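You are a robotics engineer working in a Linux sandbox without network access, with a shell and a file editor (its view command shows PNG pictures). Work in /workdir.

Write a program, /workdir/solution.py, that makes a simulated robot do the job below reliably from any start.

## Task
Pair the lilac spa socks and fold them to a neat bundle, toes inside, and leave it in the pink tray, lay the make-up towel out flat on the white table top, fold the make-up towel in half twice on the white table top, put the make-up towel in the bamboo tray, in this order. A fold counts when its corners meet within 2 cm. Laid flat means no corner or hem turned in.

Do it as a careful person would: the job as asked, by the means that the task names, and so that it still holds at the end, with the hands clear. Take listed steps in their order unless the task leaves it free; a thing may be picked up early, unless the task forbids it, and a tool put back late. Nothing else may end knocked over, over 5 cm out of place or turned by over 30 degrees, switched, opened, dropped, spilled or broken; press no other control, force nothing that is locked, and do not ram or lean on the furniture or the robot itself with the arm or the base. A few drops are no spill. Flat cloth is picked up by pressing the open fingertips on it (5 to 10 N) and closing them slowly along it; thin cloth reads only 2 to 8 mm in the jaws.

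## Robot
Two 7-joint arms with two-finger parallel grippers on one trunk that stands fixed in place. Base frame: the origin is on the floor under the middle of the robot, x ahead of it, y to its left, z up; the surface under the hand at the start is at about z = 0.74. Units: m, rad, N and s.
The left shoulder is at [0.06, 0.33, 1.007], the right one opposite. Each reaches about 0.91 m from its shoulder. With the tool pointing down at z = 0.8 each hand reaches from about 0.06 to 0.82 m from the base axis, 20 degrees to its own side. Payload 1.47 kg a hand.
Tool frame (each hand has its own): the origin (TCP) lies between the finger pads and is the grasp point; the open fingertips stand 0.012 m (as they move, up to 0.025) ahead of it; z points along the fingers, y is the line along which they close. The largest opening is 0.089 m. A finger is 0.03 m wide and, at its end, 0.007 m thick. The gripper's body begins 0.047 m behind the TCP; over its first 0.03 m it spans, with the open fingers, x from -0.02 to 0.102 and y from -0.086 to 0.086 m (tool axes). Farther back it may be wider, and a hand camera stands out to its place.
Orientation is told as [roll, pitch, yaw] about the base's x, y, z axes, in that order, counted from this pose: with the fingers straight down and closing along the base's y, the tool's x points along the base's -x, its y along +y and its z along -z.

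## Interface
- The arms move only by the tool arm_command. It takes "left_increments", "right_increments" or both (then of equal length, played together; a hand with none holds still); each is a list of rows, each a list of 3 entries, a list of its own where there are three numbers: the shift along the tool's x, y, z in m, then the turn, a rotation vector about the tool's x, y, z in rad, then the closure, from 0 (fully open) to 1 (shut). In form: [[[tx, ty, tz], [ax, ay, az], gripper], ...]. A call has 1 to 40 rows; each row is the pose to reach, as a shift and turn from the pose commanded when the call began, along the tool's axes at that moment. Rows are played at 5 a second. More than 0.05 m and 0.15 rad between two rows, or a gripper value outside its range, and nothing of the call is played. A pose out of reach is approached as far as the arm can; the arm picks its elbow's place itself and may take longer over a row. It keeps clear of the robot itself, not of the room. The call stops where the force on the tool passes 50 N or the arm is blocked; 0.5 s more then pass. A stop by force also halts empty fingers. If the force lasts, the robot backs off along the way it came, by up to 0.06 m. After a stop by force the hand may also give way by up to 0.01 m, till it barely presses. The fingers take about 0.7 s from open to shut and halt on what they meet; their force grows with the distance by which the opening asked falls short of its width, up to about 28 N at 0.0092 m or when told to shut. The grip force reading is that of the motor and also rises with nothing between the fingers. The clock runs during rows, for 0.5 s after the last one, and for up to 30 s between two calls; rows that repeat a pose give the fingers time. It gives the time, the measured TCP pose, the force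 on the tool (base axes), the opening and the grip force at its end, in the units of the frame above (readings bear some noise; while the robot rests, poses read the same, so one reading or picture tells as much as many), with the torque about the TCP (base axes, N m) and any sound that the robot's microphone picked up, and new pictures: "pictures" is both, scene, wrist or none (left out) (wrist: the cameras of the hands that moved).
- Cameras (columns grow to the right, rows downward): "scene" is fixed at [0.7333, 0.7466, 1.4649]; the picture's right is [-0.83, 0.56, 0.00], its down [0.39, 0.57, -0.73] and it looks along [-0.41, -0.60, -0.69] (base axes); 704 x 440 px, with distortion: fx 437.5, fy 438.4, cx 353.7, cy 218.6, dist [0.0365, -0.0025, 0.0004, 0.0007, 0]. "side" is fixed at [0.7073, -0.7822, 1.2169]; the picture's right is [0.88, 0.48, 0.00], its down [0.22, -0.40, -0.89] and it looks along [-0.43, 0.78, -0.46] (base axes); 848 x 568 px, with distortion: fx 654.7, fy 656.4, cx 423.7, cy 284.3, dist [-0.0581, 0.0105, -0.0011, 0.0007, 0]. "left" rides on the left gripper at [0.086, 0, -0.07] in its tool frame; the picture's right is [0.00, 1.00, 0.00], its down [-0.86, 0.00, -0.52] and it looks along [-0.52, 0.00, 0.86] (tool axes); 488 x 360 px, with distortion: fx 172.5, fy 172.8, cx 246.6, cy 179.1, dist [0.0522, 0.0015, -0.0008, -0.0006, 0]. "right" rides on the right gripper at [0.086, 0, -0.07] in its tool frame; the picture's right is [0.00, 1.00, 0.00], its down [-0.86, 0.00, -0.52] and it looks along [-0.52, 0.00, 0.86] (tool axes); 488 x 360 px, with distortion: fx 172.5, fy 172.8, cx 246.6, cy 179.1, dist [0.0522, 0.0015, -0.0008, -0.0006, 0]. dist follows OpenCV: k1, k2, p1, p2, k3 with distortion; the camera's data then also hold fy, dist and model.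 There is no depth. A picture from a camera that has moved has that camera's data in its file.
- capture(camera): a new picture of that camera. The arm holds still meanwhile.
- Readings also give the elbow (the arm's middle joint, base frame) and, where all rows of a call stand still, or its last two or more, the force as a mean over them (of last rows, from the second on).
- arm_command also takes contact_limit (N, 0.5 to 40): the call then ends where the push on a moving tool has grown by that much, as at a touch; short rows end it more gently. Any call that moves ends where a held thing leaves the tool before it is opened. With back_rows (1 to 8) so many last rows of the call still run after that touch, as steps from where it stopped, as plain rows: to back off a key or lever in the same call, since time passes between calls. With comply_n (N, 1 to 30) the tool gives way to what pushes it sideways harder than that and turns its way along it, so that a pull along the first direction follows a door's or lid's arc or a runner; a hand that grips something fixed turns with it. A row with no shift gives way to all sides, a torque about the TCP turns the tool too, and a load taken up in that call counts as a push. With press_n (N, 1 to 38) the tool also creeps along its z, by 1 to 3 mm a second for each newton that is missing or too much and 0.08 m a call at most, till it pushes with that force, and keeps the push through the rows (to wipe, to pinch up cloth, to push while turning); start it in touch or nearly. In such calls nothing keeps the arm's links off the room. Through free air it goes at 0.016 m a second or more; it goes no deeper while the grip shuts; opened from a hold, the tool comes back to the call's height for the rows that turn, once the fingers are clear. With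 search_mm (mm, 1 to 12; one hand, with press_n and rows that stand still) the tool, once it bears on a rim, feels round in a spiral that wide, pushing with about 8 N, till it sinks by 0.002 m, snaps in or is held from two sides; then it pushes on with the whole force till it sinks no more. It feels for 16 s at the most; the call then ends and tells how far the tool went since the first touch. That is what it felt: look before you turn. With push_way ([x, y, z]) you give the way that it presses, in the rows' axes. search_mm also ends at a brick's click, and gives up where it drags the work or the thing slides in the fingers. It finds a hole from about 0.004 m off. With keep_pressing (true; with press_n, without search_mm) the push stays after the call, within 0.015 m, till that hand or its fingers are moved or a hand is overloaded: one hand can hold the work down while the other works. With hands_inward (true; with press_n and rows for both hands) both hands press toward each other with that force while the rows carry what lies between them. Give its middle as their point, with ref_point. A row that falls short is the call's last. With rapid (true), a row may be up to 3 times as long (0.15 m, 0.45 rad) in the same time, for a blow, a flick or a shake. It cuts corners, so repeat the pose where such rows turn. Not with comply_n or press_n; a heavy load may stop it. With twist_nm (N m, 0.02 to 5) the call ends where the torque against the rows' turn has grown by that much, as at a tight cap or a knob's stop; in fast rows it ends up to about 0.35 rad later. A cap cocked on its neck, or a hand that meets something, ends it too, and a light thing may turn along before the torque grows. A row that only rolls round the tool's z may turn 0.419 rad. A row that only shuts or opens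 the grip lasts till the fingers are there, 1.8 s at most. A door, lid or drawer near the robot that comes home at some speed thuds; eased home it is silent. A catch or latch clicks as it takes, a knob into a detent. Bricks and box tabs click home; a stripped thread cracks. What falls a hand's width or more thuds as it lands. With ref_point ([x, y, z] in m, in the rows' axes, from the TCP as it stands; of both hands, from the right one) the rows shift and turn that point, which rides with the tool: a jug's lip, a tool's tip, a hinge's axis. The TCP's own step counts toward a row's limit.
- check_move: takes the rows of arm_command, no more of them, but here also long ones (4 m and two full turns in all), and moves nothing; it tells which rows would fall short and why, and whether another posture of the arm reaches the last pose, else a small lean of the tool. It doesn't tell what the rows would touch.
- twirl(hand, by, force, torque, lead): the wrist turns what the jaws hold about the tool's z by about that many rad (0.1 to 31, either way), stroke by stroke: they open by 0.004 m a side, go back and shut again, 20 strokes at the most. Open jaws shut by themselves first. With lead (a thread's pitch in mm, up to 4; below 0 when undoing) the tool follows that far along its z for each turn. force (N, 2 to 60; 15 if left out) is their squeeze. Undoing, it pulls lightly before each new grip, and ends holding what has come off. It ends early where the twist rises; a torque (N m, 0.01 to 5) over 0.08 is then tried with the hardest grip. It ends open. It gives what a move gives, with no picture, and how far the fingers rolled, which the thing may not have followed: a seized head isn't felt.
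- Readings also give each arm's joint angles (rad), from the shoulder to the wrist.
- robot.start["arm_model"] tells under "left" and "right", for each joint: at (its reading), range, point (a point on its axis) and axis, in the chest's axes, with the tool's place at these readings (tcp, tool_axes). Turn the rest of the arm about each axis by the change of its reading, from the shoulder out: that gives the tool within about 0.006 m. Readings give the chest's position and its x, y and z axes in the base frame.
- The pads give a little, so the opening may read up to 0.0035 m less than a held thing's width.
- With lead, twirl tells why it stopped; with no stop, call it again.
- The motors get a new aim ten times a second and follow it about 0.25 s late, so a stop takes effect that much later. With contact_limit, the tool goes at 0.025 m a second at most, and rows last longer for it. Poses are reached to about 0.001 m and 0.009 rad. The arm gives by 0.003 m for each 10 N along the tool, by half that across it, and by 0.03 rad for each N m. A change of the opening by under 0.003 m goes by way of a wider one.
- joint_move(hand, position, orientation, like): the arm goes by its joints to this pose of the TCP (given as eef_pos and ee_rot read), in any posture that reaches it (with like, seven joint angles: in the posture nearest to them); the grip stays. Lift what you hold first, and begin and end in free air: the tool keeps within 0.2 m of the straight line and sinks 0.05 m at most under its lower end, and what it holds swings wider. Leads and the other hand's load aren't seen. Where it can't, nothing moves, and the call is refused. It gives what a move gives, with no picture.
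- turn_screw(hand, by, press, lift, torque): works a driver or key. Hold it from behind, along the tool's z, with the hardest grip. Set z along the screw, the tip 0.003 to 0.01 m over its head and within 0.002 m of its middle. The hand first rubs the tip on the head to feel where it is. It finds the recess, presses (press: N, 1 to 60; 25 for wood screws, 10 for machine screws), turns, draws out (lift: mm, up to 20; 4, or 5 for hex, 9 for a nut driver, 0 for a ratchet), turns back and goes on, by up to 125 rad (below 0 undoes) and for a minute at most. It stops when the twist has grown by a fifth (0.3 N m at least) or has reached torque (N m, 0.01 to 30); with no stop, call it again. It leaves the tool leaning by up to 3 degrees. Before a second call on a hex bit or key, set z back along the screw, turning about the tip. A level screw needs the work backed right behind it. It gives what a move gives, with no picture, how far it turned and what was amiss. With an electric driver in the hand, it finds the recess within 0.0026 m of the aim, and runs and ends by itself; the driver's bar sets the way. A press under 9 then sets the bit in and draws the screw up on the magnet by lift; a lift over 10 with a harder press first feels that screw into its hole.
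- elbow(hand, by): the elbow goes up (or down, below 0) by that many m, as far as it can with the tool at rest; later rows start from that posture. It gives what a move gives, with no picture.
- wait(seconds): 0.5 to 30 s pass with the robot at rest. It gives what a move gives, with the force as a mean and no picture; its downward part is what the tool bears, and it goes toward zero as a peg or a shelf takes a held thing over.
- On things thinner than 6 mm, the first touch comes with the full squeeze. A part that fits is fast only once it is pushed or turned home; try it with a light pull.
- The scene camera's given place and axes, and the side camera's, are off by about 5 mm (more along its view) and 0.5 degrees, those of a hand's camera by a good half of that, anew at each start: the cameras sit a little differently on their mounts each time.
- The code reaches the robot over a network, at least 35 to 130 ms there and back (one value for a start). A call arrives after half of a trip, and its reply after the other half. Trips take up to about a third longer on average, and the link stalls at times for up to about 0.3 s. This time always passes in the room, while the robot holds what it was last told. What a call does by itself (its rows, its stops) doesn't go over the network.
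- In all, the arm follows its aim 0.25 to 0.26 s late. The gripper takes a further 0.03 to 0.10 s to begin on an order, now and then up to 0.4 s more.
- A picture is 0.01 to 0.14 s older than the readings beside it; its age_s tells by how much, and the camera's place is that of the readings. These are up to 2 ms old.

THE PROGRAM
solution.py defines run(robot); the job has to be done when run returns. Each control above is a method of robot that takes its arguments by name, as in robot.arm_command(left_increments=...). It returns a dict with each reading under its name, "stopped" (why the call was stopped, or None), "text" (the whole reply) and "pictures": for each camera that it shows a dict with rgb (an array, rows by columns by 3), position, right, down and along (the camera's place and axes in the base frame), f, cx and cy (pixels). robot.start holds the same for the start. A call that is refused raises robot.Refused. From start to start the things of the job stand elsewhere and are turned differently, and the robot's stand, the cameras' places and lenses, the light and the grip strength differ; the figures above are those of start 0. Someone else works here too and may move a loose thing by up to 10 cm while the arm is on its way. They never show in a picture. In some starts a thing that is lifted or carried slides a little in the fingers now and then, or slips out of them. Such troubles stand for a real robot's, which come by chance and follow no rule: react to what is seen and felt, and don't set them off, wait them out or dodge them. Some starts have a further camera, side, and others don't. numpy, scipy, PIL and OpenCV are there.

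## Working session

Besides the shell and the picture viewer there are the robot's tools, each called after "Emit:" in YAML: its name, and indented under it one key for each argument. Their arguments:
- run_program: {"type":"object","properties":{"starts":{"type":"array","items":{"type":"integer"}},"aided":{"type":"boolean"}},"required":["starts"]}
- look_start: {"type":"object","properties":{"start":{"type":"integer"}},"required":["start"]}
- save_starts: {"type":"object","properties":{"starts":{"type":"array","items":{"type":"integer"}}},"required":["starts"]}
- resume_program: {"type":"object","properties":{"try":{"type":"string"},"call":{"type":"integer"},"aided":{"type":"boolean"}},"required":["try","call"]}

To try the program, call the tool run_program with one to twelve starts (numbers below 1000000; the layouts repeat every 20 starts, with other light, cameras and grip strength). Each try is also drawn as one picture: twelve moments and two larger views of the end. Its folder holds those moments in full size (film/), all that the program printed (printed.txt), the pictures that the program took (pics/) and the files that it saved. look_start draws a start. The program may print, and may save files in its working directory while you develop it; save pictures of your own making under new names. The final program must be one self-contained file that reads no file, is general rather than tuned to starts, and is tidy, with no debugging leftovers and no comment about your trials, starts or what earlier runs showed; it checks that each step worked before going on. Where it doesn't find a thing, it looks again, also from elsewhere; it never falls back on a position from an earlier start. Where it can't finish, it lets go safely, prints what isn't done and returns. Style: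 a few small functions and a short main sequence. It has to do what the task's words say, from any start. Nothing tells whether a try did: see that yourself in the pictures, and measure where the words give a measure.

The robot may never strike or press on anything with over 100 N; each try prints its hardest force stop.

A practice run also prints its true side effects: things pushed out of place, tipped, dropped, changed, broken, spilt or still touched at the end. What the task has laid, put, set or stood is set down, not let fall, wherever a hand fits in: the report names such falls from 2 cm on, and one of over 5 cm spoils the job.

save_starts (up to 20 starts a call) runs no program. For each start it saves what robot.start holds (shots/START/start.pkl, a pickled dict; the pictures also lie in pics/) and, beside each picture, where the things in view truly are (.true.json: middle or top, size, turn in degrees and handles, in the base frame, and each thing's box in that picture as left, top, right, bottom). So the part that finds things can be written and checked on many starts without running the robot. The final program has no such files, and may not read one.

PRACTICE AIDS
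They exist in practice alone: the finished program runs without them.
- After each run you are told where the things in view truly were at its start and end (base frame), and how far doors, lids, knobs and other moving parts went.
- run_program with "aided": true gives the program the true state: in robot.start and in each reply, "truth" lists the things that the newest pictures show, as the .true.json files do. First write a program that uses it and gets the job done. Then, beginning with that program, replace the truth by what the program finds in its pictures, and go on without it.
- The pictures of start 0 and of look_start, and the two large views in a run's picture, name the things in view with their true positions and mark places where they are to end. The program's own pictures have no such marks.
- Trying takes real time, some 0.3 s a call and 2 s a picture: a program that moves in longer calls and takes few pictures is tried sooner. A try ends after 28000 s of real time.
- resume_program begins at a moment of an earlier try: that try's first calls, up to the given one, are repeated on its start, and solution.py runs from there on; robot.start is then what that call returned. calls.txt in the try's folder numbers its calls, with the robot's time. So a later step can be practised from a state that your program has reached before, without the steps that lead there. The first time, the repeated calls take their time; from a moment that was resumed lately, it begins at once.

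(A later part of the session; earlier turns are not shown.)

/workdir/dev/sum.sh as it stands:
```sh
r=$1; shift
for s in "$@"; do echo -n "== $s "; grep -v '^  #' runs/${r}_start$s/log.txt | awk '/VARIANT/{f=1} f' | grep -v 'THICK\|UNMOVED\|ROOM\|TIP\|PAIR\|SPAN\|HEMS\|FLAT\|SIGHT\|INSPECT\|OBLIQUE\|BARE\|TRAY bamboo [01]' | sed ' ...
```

Emit:
run_program:
  starts: [161,168,170,171,173,175,176,178,164,165,167,179]
  aided: true

```text
start 161: the program ran to its end; ended at 907 s after 471 calls; force stops 0; side effects: spa towel is still touched; picture: runs/019_start161/film.png
truly, at the start (base frame, m): pink tray top [0.357, 0.403, 0.746], turned -109.0 degrees; lilac spa sock middle [0.535, 0.038, 0.743]; lilac spa sock middle [0.373, 0.011, 0.743]; make-up towel middle [0.355, -0.297, 0.761]; white table top top [0.584, -0.1, 0.74], turned -90.0 degrees; bamboo tray top [0.772, 0.425, 0.746], turned -84.0 degrees; pink tray middle [0.357, 0.403, 0.757], turned -109.0 degrees
truly, at the end (base frame, m): pink tray top [0.357, 0.403, 0.746], turned -109.0 degrees; lilac spa sock middle [0.404, -0.593, 0.797]; lilac spa sock middle [0.316, 0.458, 0.769]; make-up towel middle [0.432, 0.005, 1.279]; white table top top [0.584, -0.1, 0.74], turned -90.0 degrees; bamboo tray top [0.772, 0.425, 0.746], turned -84.0 degrees
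capped

start 168: the program ran to its end; ended at 994 s after 559 calls; force stops 0; side effects: none; picture: runs/019_start168/film.png
truly, at the start (base frame, m): pink tray top [0.37, 0.374, 0.746], turned -96.0 degrees; lilac spa sock middle [0.324, 0.071, 0.743]; lilac spa sock middle [0.584, 0.1, 0.743]; make-up towel middle [0.362, -0.248, 0.761]; white table top top [0.584, -0.05, 0.74], turned -90.0 degrees; bamboo tray top [0.755, 0.486, 0.746], turned -91.0 degrees; pink tray middle [0.37, 0.374, 0.757], turned -96.0 degrees; folded blue t-shirt middle [0.388, -0.534, 0.769], turned -89.0 degrees
truly, at the end (base frame, m): pink tray top [0.37, 0.374, 0.746], turned -96.0 degrees; lilac spa sock middle [0.312, 0.464, 0.776]; lilac spa sock middle [0.413, -0.606, 0.8]; make-up towel middle [0.776, 0.49, 0.762]; white table top top [0.584, -0.05, 0.74], turned -90.0 degrees; bamboo tray top [0.755, 0.486, 0.746], turned -91.0 degrees; folded blue t-shirt middle [0.388, -0.534, 0.769], turned -89.0 degrees; folded grey t-shirt middle [0.405, -0.529, 0.749], turned -91.0 degrees
True

start 170: the program ran to its end; ended at 868 s after 470 calls; force stops 0; side effects: none; picture: runs/019_start170/film.png
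truly, at the start (base frame, m): pink tray top [0.35, 0.438, 0.746], turned -88.0 degrees; lilac spa sock middle [0.341, 0.145, 0.743]; lilac spa sock middle [0.585, 0.097, 0.743]; make-up towel middle [0.422, -0.197, 0.762]; white table top top [0.634, 0.0, 0.74], turned -90.0 degrees; bamboo tray top [0.619, 0.475, 0.746], turned -90.0 degrees; bamboo tray middle [0.619, 0.475, 0.757], turned -90.0 degrees; pink tray middle [0.35, 0.438, 0.757], turned -88.0 degrees
truly, at the end (base frame, m): pink tray top [0.35, 0.438, 0.746], turned -88.0 degrees; lilac spa sock middle [0.314, 0.468, 0.767]; lilac spa sock middle [0.413, -0.602, 0.794]; make-up towel middle [0.632, 0.479, 0.76]; white table top top [0.634, 0.0, 0.74], turned -90.0 degrees; bamboo tray top [0.619, 0.475, 0.746], turned -90.0 degrees; folded blue t-shirt middle [0.438, -0.484, 0.769], turned -89.0 degrees; folded grey t-shirt middle [0.455, -0.479, 0.749], turned -91.0 degrees
True

start 171: the program ran to its end; ended at 997 s after 529 calls; force stops 0; side effects: none; picture: runs/019_start171/film.png
truly, at the start (base frame, m): pink tray top [0.315, 0.428, 0.746], turned -95.0 degrees; lilac spa sock middle [0.584, 0.079, 0.742]; lilac spa sock middle [0.573, 0.105, 0.744]; make-up towel middle [0.332, -0.243, 0.761]; white table top top [0.584, -0.05, 0.74], turned -90.0 degrees; bamboo tray top [0.569, 0.425, 0.746], turned -90.0 degrees; pink tray middle [0.315, 0.428, 0.757], turned -95.0 degrees
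truly, at the end (base frame, m): pink tray top [0.315, 0.428, 0.746], turned -95.0 degrees; lilac spa sock middle [0.405, -0.585, 0.796]; lilac spa sock middle [0.305, 0.458, 0.763]; make-up towel middle [0.51, -0.015, 0.746]; white table top top [0.584, -0.05, 0.74], turned -90.0 degrees; bamboo tray top [0.569, 0.425, 0.746], turned -90.0 degrees; pink tray middle [0.315, 0.428, 0.757], turned -95.0 degrees; bamboo tray middle [0.569, 0.425, 0.757], turned -90.0 degrees; folded blue t-shirt middle [0.388, -0.534, 0.769], turned -89.0 degrees; folded grey t-shirt middle [0.405, -0.529, 0.749], turned -91.0 degrees
capped

start 173: the program ran to its end; ended at 808 s after 454 calls; force stops 0; side effects: none; picture: runs/019_start173/film.png
truly, at the start (base frame, m): pink tray top [0.371, 0.422, 0.746], turned -86.0 degrees; lilac spa sock middle [0.423, 0.071, 0.743]; lilac spa sock middle [0.584, 0.036, 0.743]; make-up towel middle [0.407, -0.253, 0.761]; white table top top [0.634, -0.05, 0.74], turned -90.0 degrees; bamboo tray top [0.619, 0.425, 0.746], turned -90.0 degrees; pink tray middle [0.371, 0.422, 0.757], turned -86.0 degrees; folded blue t-shirt middle [0.438, -0.534, 0.769], turned -89.0 degrees; folded grey t-shirt middle [0.455, -0.529, 0.749], turned -91.0 degrees
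truly, at the end (base frame, m): pink tray top [0.371, 0.422, 0.746], turned -86.0 degrees; lilac spa sock middle [0.317, 0.472, 0.766]; lilac spa sock middle [0.41, -0.584, 0.795]; make-up towel middle [0.627, 0.416, 0.76]; white table top top [0.634, -0.05, 0.74], turned -90.0 degrees; bamboo tray top [0.619, 0.425, 0.746], turned -90.0 degrees; folded blue t-shirt middle [0.438, -0.534, 0.769], turned -89.0 degrees; folded grey t-shirt middle [0.455, -0.529, 0.749], turned -91.0 degrees
True

start 175: the program ran to its end; ended at 984 s after 538 calls; force stops 0; side effects: none; picture: runs/019_start175/film.png
truly, at the start (base frame, m): pink tray top [0.32, 0.311, 0.746], turned -92.0 degrees; lilac spa sock middle [0.534, -0.043, 0.742]; lilac spa sock middle [0.574, 0.002, 0.744]; make-up towel middle [0.315, -0.356, 0.761]; white table top top [0.584, -0.15, 0.74], turned -90.0 degrees; bamboo tray top [0.764, 0.478, 0.746], turned -105.0 degrees; pink tray middle [0.32, 0.311, 0.757], turned -92.0 degrees
truly, at the end (base frame, m): pink tray top [0.316, 0.324, 0.746], turned -90.0 degrees; lilac spa sock middle [0.351, 0.472, 0.76]; lilac spa sock middle [0.352, 0.47, 0.767]; make-up towel middle [0.433, -0.014, 0.752]; white table top top [0.584, -0.15, 0.74], turned -90.0 degrees; bamboo tray top [0.764, 0.478, 0.746], turned -105.0 degrees
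capped

start 176: the program ran to its end; ended at 968 s after 524 calls; force stops 0; side effects: spa towel is still touched; picture: runs/019_start176/film.png
truly, at the start (base frame, m): pink tray top [0.315, 0.375, 0.746], turned -89.0 degrees; lilac spa sock middle [0.324, 0.034, 0.743]; lilac spa sock middle [0.583, 0.028, 0.743]; make-up towel middle [0.349, -0.314, 0.761]; white table top top [0.584, -0.1, 0.74], turned -90.0 degrees; bamboo tray top [0.578, 0.378, 0.746], turned -93.0 degrees; pink tray middle [0.315, 0.375, 0.757], turned -89.0 degrees; bamboo tray middle [0.578, 0.378, 0.757], turned -93.0 degrees
truly, at the end (base frame, m): pink tray top [0.315, 0.375, 0.746], turned -89.0 degrees; lilac spa sock middle [0.315, 0.446, 0.766]; lilac spa sock middle [0.403, -0.615, 0.795]; make-up towel middle [0.432, -0.086, 0.748]; white table top top [0.584, -0.1, 0.74], turned -90.0 degrees; bamboo tray top [0.578, 0.378, 0.746], turned -93.0 degrees; pink tray middle [0.315, 0.375, 0.757], turned -89.0 degrees; bamboo tray middle [0.578, 0.378, 0.757], turned -93.0 degrees; green t-shirt middle [0.712, -0.54, 0.785]; folded grey t-shirt middle [0.405, -0.579, 0.749], turned -91.0 degrees; folded blue t-shirt middle [0.388, -0.584, 0.769], turned -89.0 degrees
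capped

start 178: the program ran to its end; ended at 949 s after 510 calls; force stops 0; side effects: spa towel is still touched; picture: runs/019_start178/film.png
truly, at the start (base frame, m): pink tray top [0.301, 0.375, 0.746], turned -89.0 degrees; lilac spa sock middle [0.534, 0.033, 0.743]; lilac spa sock middle [0.374, -0.007, 0.743]; make-up towel middle [0.327, -0.312, 0.761]; white table top top [0.584, -0.1, 0.74], turned -90.0 degrees; bamboo tray top [0.577, 0.383, 0.746], turned -92.0 degrees; bamboo tray middle [0.577, 0.383, 0.757], turned -92.0 degrees; pink tray middle [0.301, 0.375, 0.757], turned -89.0 degrees; folded blue t-shirt middle [0.388, -0.584, 0.769], turned -89.0 degrees
truly, at the end (base frame, m): pink tray top [0.301, 0.375, 0.746], turned -89.0 degrees; lilac spa sock middle [0.407, -0.587, 0.791]; lilac spa sock middle [0.325, 0.466, 0.764]; make-up towel middle [0.443, -0.036, 1.159]; white table top top [0.584, -0.1, 0.74], turned -90.0 degrees; bamboo tray top [0.577, 0.383, 0.746], turned -92.0 degrees
capped

start 164: the program ran to its end; ended at 992 s after 552 calls; force stops 0; side effects: none; picture: runs/019_start164/film.png
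truly, at the start (base frame, m): pink tray top [0.379, 0.394, 0.746], turned -92.0 degrees; lilac spa sock middle [0.336, 0.062, 0.743]; lilac spa sock middle [0.614, 0.103, 0.743]; make-up towel middle [0.384, -0.246, 0.761]; white table top top [0.634, -0.05, 0.74], turned -90.0 degrees; bamboo tray top [0.619, 0.425, 0.746], turned -90.0 degrees; pink tray middle [0.379, 0.394, 0.757], turned -92.0 degrees; bamboo tray middle [0.619, 0.425, 0.757], turned -90.0 degrees
truly, at the end (base frame, m): pink tray top [0.379, 0.394, 0.746], turned -92.0 degrees; lilac spa sock middle [0.324, 0.462, 0.775]; lilac spa sock middle [0.433, -0.575, 0.795]; make-up towel middle [0.613, 0.418, 0.76]; white table top top [0.634, -0.05, 0.74], turned -90.0 degrees; bamboo tray top [0.619, 0.425, 0.746], turned -90.0 degrees; folded blue t-shirt middle [0.438, -0.534, 0.769], turned -89.0 degrees; folded grey t-shirt middle [0.455, -0.529, 0.749], turned -91.0 degrees
True

start 165: the program ran to its end; ended at 965 s after 522 calls; force stops 0; side effects: none; picture: runs/019_start165/film.png
truly, at the start (base frame, m): pink tray top [0.332, 0.287, 0.746], turned -92.0 degrees; lilac spa sock middle [0.373, -0.049, 0.743]; lilac spa sock middle [0.584, -0.047, 0.743]; make-up towel middle [0.348, -0.364, 0.762]; white table top top [0.584, -0.15, 0.74], turned -90.0 degrees; bamboo tray top [0.574, 0.326, 0.746], turned -91.0 degrees; pink tray middle [0.332, 0.287, 0.757], turned -92.0 degrees; bamboo tray middle [0.574, 0.326, 0.757], turned -91.0 degrees
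truly, at the end (base frame, m): pink tray top [0.332, 0.288, 0.746], turned -92.0 degrees; lilac spa sock middle [0.332, 0.453, 0.756]; lilac spa sock middle [0.411, -0.597, 0.806]; make-up towel middle [0.583, 0.327, 0.76]; white table top top [0.584, -0.15, 0.74], turned -90.0 degrees; bamboo tray top [0.574, 0.326, 0.746], turned -91.0 degrees; bamboo tray middle [0.574, 0.326, 0.757], turned -91.0 degrees; pink tray middle [0.332, 0.288, 0.757], turned -92.0 degrees
True

start 167: the program ran to its end; ended at 773 s after 439 calls; force stops 0; side effects: none; picture: runs/019_start167/film.png
truly, at the start (base frame, m): pink tray top [0.372, 0.402, 0.746], turned -102.0 degrees; lilac spa sock middle [0.286, 0.047, 0.743]; lilac spa sock middle [0.564, 0.059, 0.743]; make-up towel middle [0.37, -0.296, 0.762]; white table top top [0.584, -0.1, 0.74], turned -90.0 degrees; bamboo tray top [0.77, 0.42, 0.746], turned 123.0 degrees; pink tray middle [0.372, 0.402, 0.757], turned -102.0 degrees
truly, at the end (base frame, m): pink tray top [0.372, 0.402, 0.746], turned -102.0 degrees; lilac spa sock middle [0.311, 0.469, 0.77]; lilac spa sock middle [0.431, -0.599, 0.803]; make-up towel middle [0.778, 0.416, 0.759]; white table top top [0.584, -0.1, 0.74], turned -90.0 degrees; bamboo tray top [0.77, 0.42, 0.746], turned 123.0 degrees; bamboo tray middle [0.77, 0.42, 0.757], turned 123.0 degrees; folded blue t-shirt middle [0.388, -0.584, 0.769], turned -89.0 degrees
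True

start 179: the program ran to its end; ended at 987 s after 527 calls; force stops 0; side effects: spa towel is still touched; picture: runs/019_start179/film.png
truly, at the start (base frame, m): pink tray top [0.452, 0.338, 0.746], turned -124.0 degrees; lilac spa sock middle [0.584, -0.031, 0.743]; lilac spa sock middle [0.423, -0.034, 0.743]; make-up towel middle [0.38, -0.348, 0.762]; white table top top [0.634, -0.15, 0.74], turned -90.0 degrees; bamboo tray top [0.813, 0.493, 0.746], turned 33.0 degrees; pink tray middle [0.452, 0.338, 0.757], turned -124.0 degrees; folded blue t-shirt middle [0.438, -0.634, 0.769], turned -89.0 degrees; folded grey t-shirt middle [0.455, -0.629, 0.749], turned -91.0 degrees
truly, at the end (base frame, m): pink tray top [0.452, 0.338, 0.746], turned -124.0 degrees; lilac spa sock middle [0.408, -0.594, 0.797]; lilac spa sock middle [0.311, 0.476, 0.754]; make-up towel middle [0.485, -0.028, 1.31]; white table top top [0.634, -0.15, 0.74], turned -90.0 degrees; bamboo tray top [0.813, 0.493, 0.746], turned 33.0 degrees
capped
```

```bash
cd /workdir; S="161 168 170 171 173 175 176 178 164 165 167 179"; sh dev/sum.sh 019 $S; cat dev/z1.py dev/ins.py; ls runs/019_start161 runs/019_start161/pics | head -20
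```

```text
== 161 VARIANT|18 0 0.0319 0.215 0.198 0.75|M|101 0 0.12 0.449 0.303 0.88|122 0 0.1291 0.452 0.299 0.95|CREASE [0.496 0.092]|148 1 0.0665 0.3 0.229 0.97|FOLD (0.019, 10, 0.0)|184 2 0.0385 0.226 0.202 0.84|M|256 0 0.0762 0.424 0.302 0.6|M|318 0 0.1248 0.453 0.297 0.93|339 0 0.1289 0.45 0.299 0.96|CREASE [0.496 0.092]|365 1 0.0677 0.314 0.24 0.9|M|MISHAP no long hem of the towel shows|434 0 0.029 0.219 0.178 0.74|
== 168 VARIANT|18 0 0.0324 0.209 0.206 0.75|M|77 0 0.0723 0.455 0.29 0.55|M|138 0 0.1269 0.448 0.298 0.95|CREASE [0.496 0.092]|164 1 0.0651 0.294 0.233 0.95|FOLD (0.026, 10, 0.0)|200 2 0.0346 0.23 0.154 0.98|212 0 0.0347 0.228 0.156 0.97|M|294 0 0.1278 0.448 0.298 0.96|CREASE [0.496 0.092]|321 1 0.0653 0.294 0.23 0.97|FOLD (0.019, 5, 0.0)|356 2 0.0342 0.228 0.153 0.98|368 0 0.0343 0.228 0.154 0.98|M|440 0 0.1225 0.445 0.298 0.92|461 0 0.1269 0.45 0.296 0.95|CREASE [0.496 0.092]|487 1 0.0657 0.296 0.229 0.97|FOLD (0.022, 10, 0.006)|522 2 0.0348 0.228 0.158 0.96|SIDE B70|TRAY bamboo end [0.76  0.492] 0.0 0.228 0.15 0.86|
== 170 VARIANT|19 0 0.0337 0.217 0.204 0.76|M|78 0 0.1287 0.45 0.3 0.95|CREASE [0.496 0.092]|104 1 0.0669 0.3 0.236 0.95|FOLD (0.019, 5, 0.0)|141 2 0.035 0.23 0.158 0.96|153 0 0.035 0.23 0.158 0.96|M|MISHAP no long hem of the towel shows|223 0 0.0422 0.494 0.161 0.53|M|MISHAP the fingers caught no cloth|300 0 0.0781 0.524 0.257 0.58|M|371 0 0.1264 0.448 0.301 0.94|CREASE [0.496 0.092]|397 1 0.0679 0.304 0.237 0.94|FOLD (0.022, 10, 0.006)|433 2 0.0353 0.231 0.168 0.91|SIDE B70|TRAY bamboo end [0.62  0.476] 0.0 0.237 0.164 0.91|
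== 171 VARIANT|18 0 0.032 0.208 0.198 0.78|M|77 0 0.1308 0.459 0.298 0.96|CREASE [0.496 0.092]|103 1 0.0663 0.301 0.229 0.96|FOLD (0.022, 10, 0.006)|139 2 0.035 0.225 0.16 0.97|152 0 0.035 0.228 0.16 0.96|M|244 0 0.0859 0.45 0.285 0.67|266 0 0.1292 0.45 0.306 0.94|287 0 0.1328 0.454 0.303 0.96|CREASE [0.496 0.092]|314 1 0.0669 0.3 0.23 0.97|FOLD (0.019, 10, 0.0)|350 2 0.0347 0.227 0.158 0.97|362 0 0.0346 0.226 0.158 0.97|MISHAP the hanging towel wasn't caught|419 0 0.0222 0.197 0.158 0.71|M|502 0 0.1296 0.456 0.301 0.94|CREASE [0.496 0.092]|528 1 0.0688 0.319 0.239 0.9|
== 173 VARIANT|18 0 0.0335 0.211 0.209 0.76|M|101 0 0.119 0.447 0.3 0.89|MISHAP the cloth slipped from the fingers|124 0 0.1298 0.453 0.301 0.95|CREASE [0.496 0.092]|150 1 0.0659 0.302 0.23 0.95|FOLD (0.019, 10, 0.0)|186 2 0.0389 0.25 0.204 0.76|M|MISHAP the cloth slipped from the fingers|248 0 0.1281 0.452 0.301 0.94|CREASE [0.496 0.092]|274 1 0.0686 0.316 0.239 0.91|M|335 0 0.1253 0.454 0.299 0.92|356 0 0.1299 0.452 0.3 0.96|CREASE [0.496 0.092]|382 1 0.0668 0.3 0.233 0.96|FOLD (0.026, 10, 0.0)|417 2 0.0353 0.23 0.16 0.96|SIDE B70|TRAY bamboo end [0.62  0.424] 0.0 0.225 0.145 0.94|
== 175 VARIANT|19 0 0.0329 0.213 0.205 0.75|MISHAP the cloth slipped from the fingers|78 0 0.0201 0.177 0.159 0.72|M|160 0 0.0851 0.457 0.311 0.6|M|244 0 0.099 0.416 0.296 0.81|MISHAP the fingers caught no cloth|259 0 0.0886 0.4 0.286 0.78|280 0 0.0859 0.459 0.323 0.58|301 0 0.1309 0.451 0.304 0.95|CREASE [0.496 0.086]|328 1 0.0669 0.3 0.228 0.98|FOLD (0.026, 10, 0.0)|363 2 0.0345 0.229 0.154 0.98|375 0 0.0345 0.23 0.154 0.97|M|447 0 0.1161 0.455 0.294 0.87|468 0 0.1313 0.458 0.297 0.96|CREASE [0.496 0.086]|496 1 0.067 0.298 0.234 0.96|FOLD (0.019, 5, 0.0)|532 2 0.0374 0.228 0.186 0.88|
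== 176 VARIANT|18 0 0.0333 0.239 0.199 0.7|M|90 0 0.1222 0.45 0.295 0.92|111 0 0.1261 0.452 0.295 0.95|CREASE [0.496 0.092]|138 1 0.0634 0.29 0.227 0.96|FOLD (0.019, 5, 0.0)|173 2 0.0334 0.225 0.154 0.97|185 0 0.0333 0.224 0.154 0.97|M|257 0 0.1277 0.452 0.295 0.96|CREASE [0.496 0.092]|283 1 0.0637 0.296 0.223 0.96|FOLD (0.022, 10, 0.006)|318 2 0.0332 0.222 0.158 0.95|331 0 0.0332 0.222 0.157 0.95|M|MISHAP no long hem of the towel shows|400 0 0.0419 0.317 0.2 0.66|M|MISHAP the cloth slipped from the fingers|477 0 0.0768 0.449 0.258 0.66|M|
== 178 VARIANT|18 0 0.0343 0.221 0.213 0.73|M|77 0 0.1216 0.45 0.297 0.91|98 0 0.1293 0.453 0.3 0.95|CREASE [0.496 0.092]|124 1 0.0654 0.297 0.23 0.96|FOLD (0.022, 10, 0.006)|159 2 0.0341 0.228 0.156 0.96|172 0 0.034 0.227 0.156 0.96|M|254 0 0.1253 0.452 0.297 0.93|275 0 0.1283 0.453 0.298 0.95|CREASE [0.496 0.092]|302 1 0.0665 0.294 0.232 0.98|FOLD (0.019, 10, 0.0)|337 2 0.0342 0.23 0.154 0.97|349 0 0.0342 0.23 0.153 0.97|MISHAP the hanging towel wasn't caught|395 0 0.0278 0.196 0.192 0.74|M|465 0 0.1272 0.456 0.296 0.94|CREASE [0.496 0.092]|492 1 0.0669 0.31 0.23 0.94|
== 164 VARIANT|18 0 0.0326 0.21 0.204 0.76|M|77 0 0.1272 0.453 0.299 0.94|98 0 0.1241 0.452 0.294 0.93|119 0 0.1274 0.453 0.297 0.95|CREASE [0.496 0.092]|145 1 0.0646 0.298 0.226 0.96|FOLD (0.019, 10, 0.0)|180 2 0.0331 0.226 0.152 0.96|192 0 0.0331 0.226 0.153 0.96|M|MISHAP no long hem of the towel shows|264 0 0.0412 0.366 0.188 0.6|M|325 0 0.1243 0.452 0.302 0.91|346 0 0.1285 0.453 0.298 0.95|CREASE [0.496 0.092]|372 1 0.0671 0.314 0.237 0.9|M|433 0 0.1244 0.449 0.302 0.92|455 0 0.1285 0.454 0.298 0.95|CREASE [0.496 0.092]|481 1 0.065 0.302 0.224 0.96|FOLD (0.026, 10, 0.0)|516 2 0.0338 0.228 0.152 0.97|SIDE B70|TRAY bamboo end [0.616 0.42 ] 0.0 0.22 0.15 0.96|
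== 165 VARIANT|18 0 0.0347 0.234 0.205 0.72|M|100 0 0.1242 0.45 0.299 0.92|122 0 0.1263 0.45 0.299 0.94|CREASE [0.496 0.05 ]|148 1 0.067 0.306 0.229 0.95|FOLD (0.026, 10, 0.0)|184 2 0.0352 0.229 0.161 0.95|196 0 0.0353 0.23 0.162 0.95|MISHAP the cloth slipped from the fingers|235 0 0.0199 0.169 0.16 0.74|M|MISHAP no long hem of the towel shows|303 0 0.0423 0.45 0.117 0.8|M|364 0 0.0699 0.466 0.269 0.56|M|424 0 0.1275 0.45 0.302 0.94|CREASE [0.496 0.05 ]|450 1 0.0667 0.296 0.233 0.97|FOLD (0.019, 5, 0.0)|486 2 0.0341 0.232 0.152 0.97|SIDE B70|TRAY bamboo end [0.576 0.328] 0.0 0.22 0.154 0.94|
== 167 VARIANT|18 0 0.0336 0.22 0.208 0.73|M|77 0 0.1249 0.45 0.296 0.94|98 0 0.1266 0.451 0.297 0.94|CREASE [0.496 0.092]|124 1 0.0659 0.31 0.236 0.9|FOLD (0.019, 5, 0.0)|159 2 0.0337 0.238 0.158 0.9|172 0 0.0338 0.236 0.158 0.91|M|MISHAP no long hem of the towel shows|242 0 0.0579 0.385 0.257 0.58|M|301 0 0.1218 0.441 0.299 0.92|322 0 0.1218 0.448 0.294 0.92|343 0 0.1269 0.449 0.297 0.95|CREASE [0.496 0.092]|369 1 0.0642 0.295 0.227 0.96|FOLD (0.022, 10, 0.006)|404 2 0.0339 0.224 0.157 0.96|SIDE B70|TRAY bamboo end [0.768 0.416] 0.0 0.219 0.16 0.92|
== 179 VARIANT|19 0 0.0292 0.196 0.196 0.76|M|100 0 0.1133 0.437 0.292 0.89|121 0 0.1257 0.444 0.294 0.96|CREASE [0.496 0.086]|147 1 0.0639 0.306 0.234 0.89|FOLD (0.022, 10, 0.006)|182 2 0.0336 0.236 0.159 0.89|195 0 0.0337 0.236 0.159 0.9|M|MISHAP no long hem of the towel shows|265 0 0.0391 0.351 0.17 0.65|M|MISHAP the fingers caught no cloth|318 0 0.0716 0.512 0.247 0.57|M|MISHAP the fingers caught no cloth|371 0 0.0722 0.491 0.243 0.61|M|430 0 0.1239 0.448 0.291 0.95|451 0 0.1252 0.442 0.295 0.96|CREASE [0.496 0.086]|477 1 0.0642 0.3 0.236 0.91|FOLD (0.019, 10, 0.0)|512 2 0.0421 0.249 0.23 0.73|
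# z1.py run start:n ... : zoomed top (rectified), diag and low views
import sys; sys.path.insert(0,'/workdir/dev')
from ins import *
run=sys.argv[1]; ims=[]
for a in sys.argv[2:]:
    s,n=a.split(':')
    for d in items(run,[s]):
        if d['n']!=int(n): continue
        for k,f in enumerate(d['pics']):
            p=load(f)
            if k==0:
                i=rect(p,d['pt'],d['inw'],0.752,(-0.02,0.05),(-0.02,0.06),0.00025)[:280,:320]
                for t in range(0,320,40): cv2.line(i,(t,272),(t,280),(0,0,255),1); cv2.line(i,(0,t),(8,t),(0,0,255),1)
            else:
                u,v=project(p,np.array([*(d['pt']+0.012*d['inw']),0.75])); i=cv2.resize(cv2.getRectSubPix(np.ascontiguousarray(p['rgb'][...,::-1]),(80,70),(float(u),float(v))),None,fx=4,fy=4,interpolation=cv2.INTER_CUBIC)
            ims.append(fin(i,f"{s} #{n} {d['fold']}"))
cv2.imwrite('/workdir/dev/a.png',mont(ims,6))
# ins.py run cols which(fresh|stow|all) view(0 top,1 diag,2 low) starts...
import sys; sys.path.insert(0,'/workdir/dev')
from vis import *; from mont import mont; from runpics import *
def items(run,starts):
    for s in starts:
        L=[]; prev='fresh'; fold=''
        for n,c,l in events(run,s):
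            if c=='left': L.append(l)
            elif c: side=l
            elif l.startswith('FOLD'): prev='fresh'; fold=l[5:].strip().replace('0.0','').replace(' ','')
            elif l.startswith('SIDE'): prev=l.split()[1]
            elif l.startswith('INSPECT'):
                centre,pt,inw,low=eval(l[8:]); yield dict(s=s,n=n,prev=prev,fold=fold,centre=np.array(centre),pt=np.array(pt),inw=np.array(inw),low=low,pics=L[-3:] if low else L[-2:],side=side)
def fin(i,t):
    i=(255*(i/255.)**0.65).astype('u1'); i=cv2.addWeighted(i,2,cv2.GaussianBlur(i,(0,0),3),-1,0); cv2.putText(i,t,(5,15),0,0.5,(255,0,0),1); return i
def rect(p,o,inw,z,a,b,res):
    A,B=np.meshgrid(np.arange(*a,res),np.arange(*b,res),indexing='ij'); P=o+A[...,None]*inw+B[...,None]*np.array([-inw[1],inw[0]])
    u,v=project(p,np.dstack([P,np.full(A.shape,z)])); return cv2.remap(p['rgb'][...,::-1].copy(),u.astype('f4'),v.astype('f4'),cv2.INTER_CUBIC)
if __name__=='__main__':
    ims=[]; view=int(sys.argv[4])
    for d in items(sys.argv[1],sys.argv[5:]):
        if sys.argv[3]!='all' and (d['prev']=='fresh')!=(sys.argv[3]=='fresh') or view>=len(d['pics']): continue
        p=load(d['pics'][view]); t=f"{d['s']} #{d['n']} {d['fold'] if d['prev']=='fresh' else d['prev']}{'' if d['low'] else ' T'}"
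        if view==0:
            i=rect(p,d['pt'],d['inw'],0.75+0.006*(not d['low']),(-0.04,0.19),(-0.035,0.265),0.001)[:230,:300]; cv2.line(i,(10,22),(30,22),(0,0,255),2)
        else:
            u,v=project(p,np.array([*(d['pt']+0.02*d['inw']),0.75])); i=cv2.resize(cv2.getRectSubPix(np.ascontiguousarray(p['rgb'][...,::-1]),(150,105),(float(u),float(v)-15)),None,fx=2,fy=2,interpolation=cv2.INTER_CUBIC)
        ims.append(fin(i,t))
    print(len(ims)); cv2.imwrite('/workdir/dev/a.png',mont(ims,int(sys.argv[2])))
runs/019_start161:
calls.txt
film
film.png
log.txt
pics
printed.txt
solution.py

runs/019_start161/pics:
000_left.json
000_left.png
000_right.json
000_right.png
000_scene.json
000_scene.png
000_side.json
000_side.png
005_left.json
005_left.png
```

```bash
cd /workdir; S="161 168 170 171 173 175 176 178 164 165 167 179"; python dev/ins.py 019 6 fresh 0 $S
```

```text
20
```

View /workdir/dev/a.png

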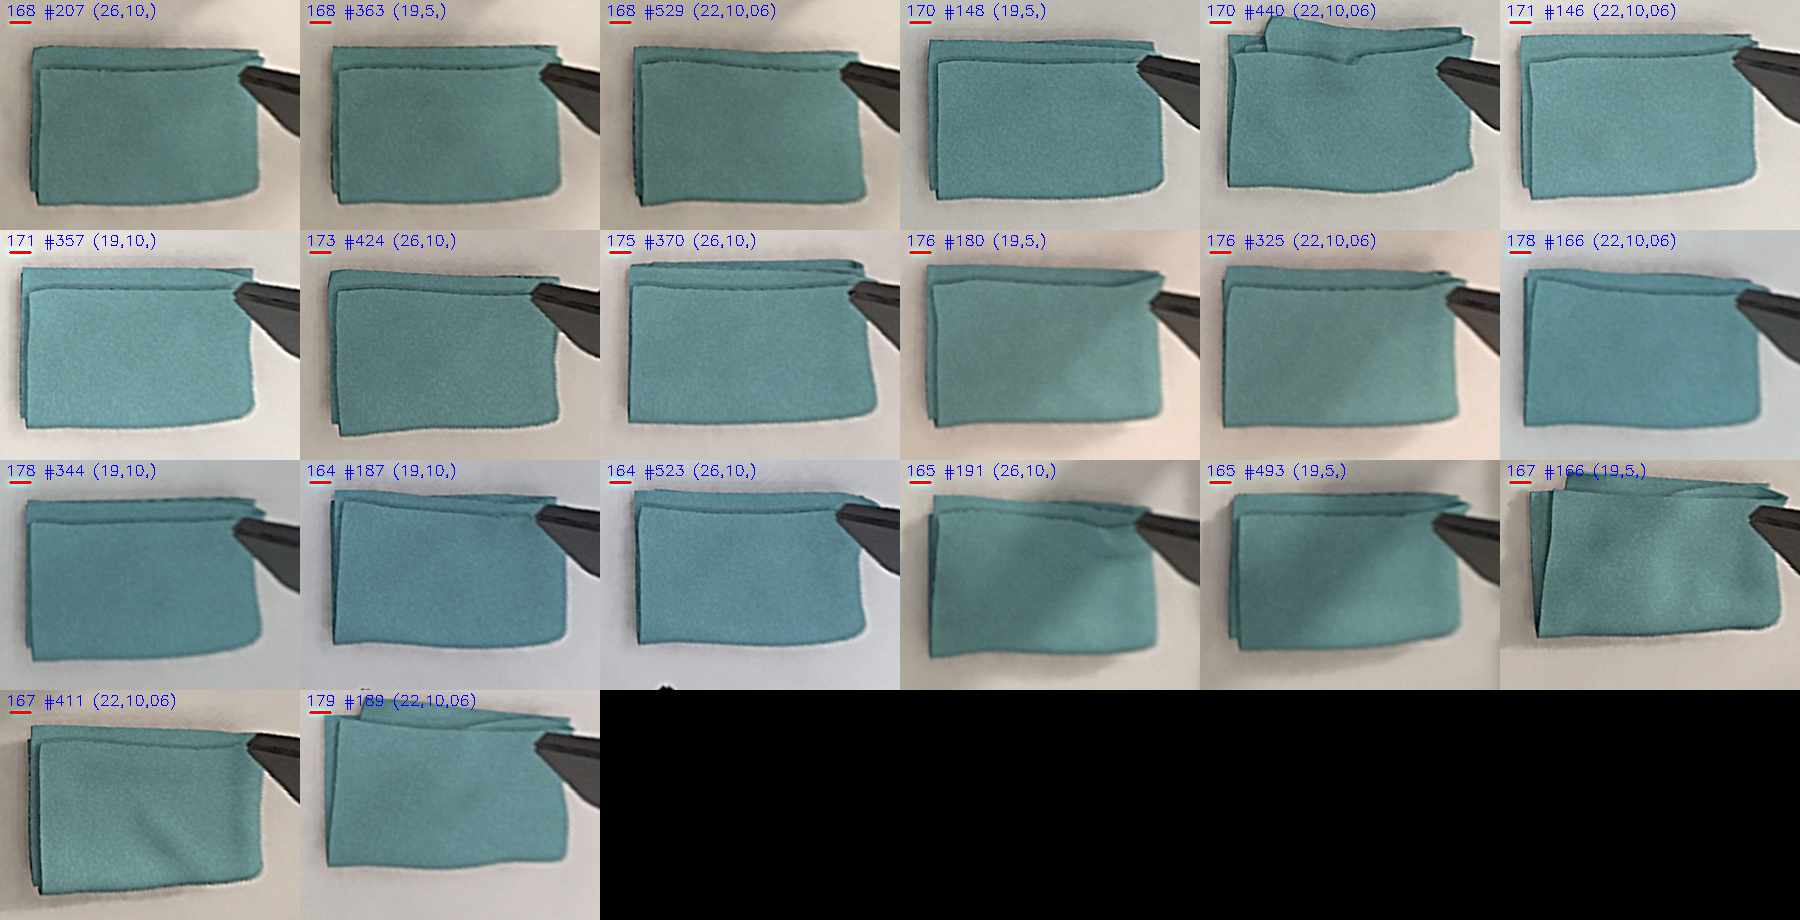

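```bash
cd /workdir; python dev/z1.py 019 168:207 168:363 168:529 170:148 171:146 171:357 173:424 175:370
```

```text
(no output)
```

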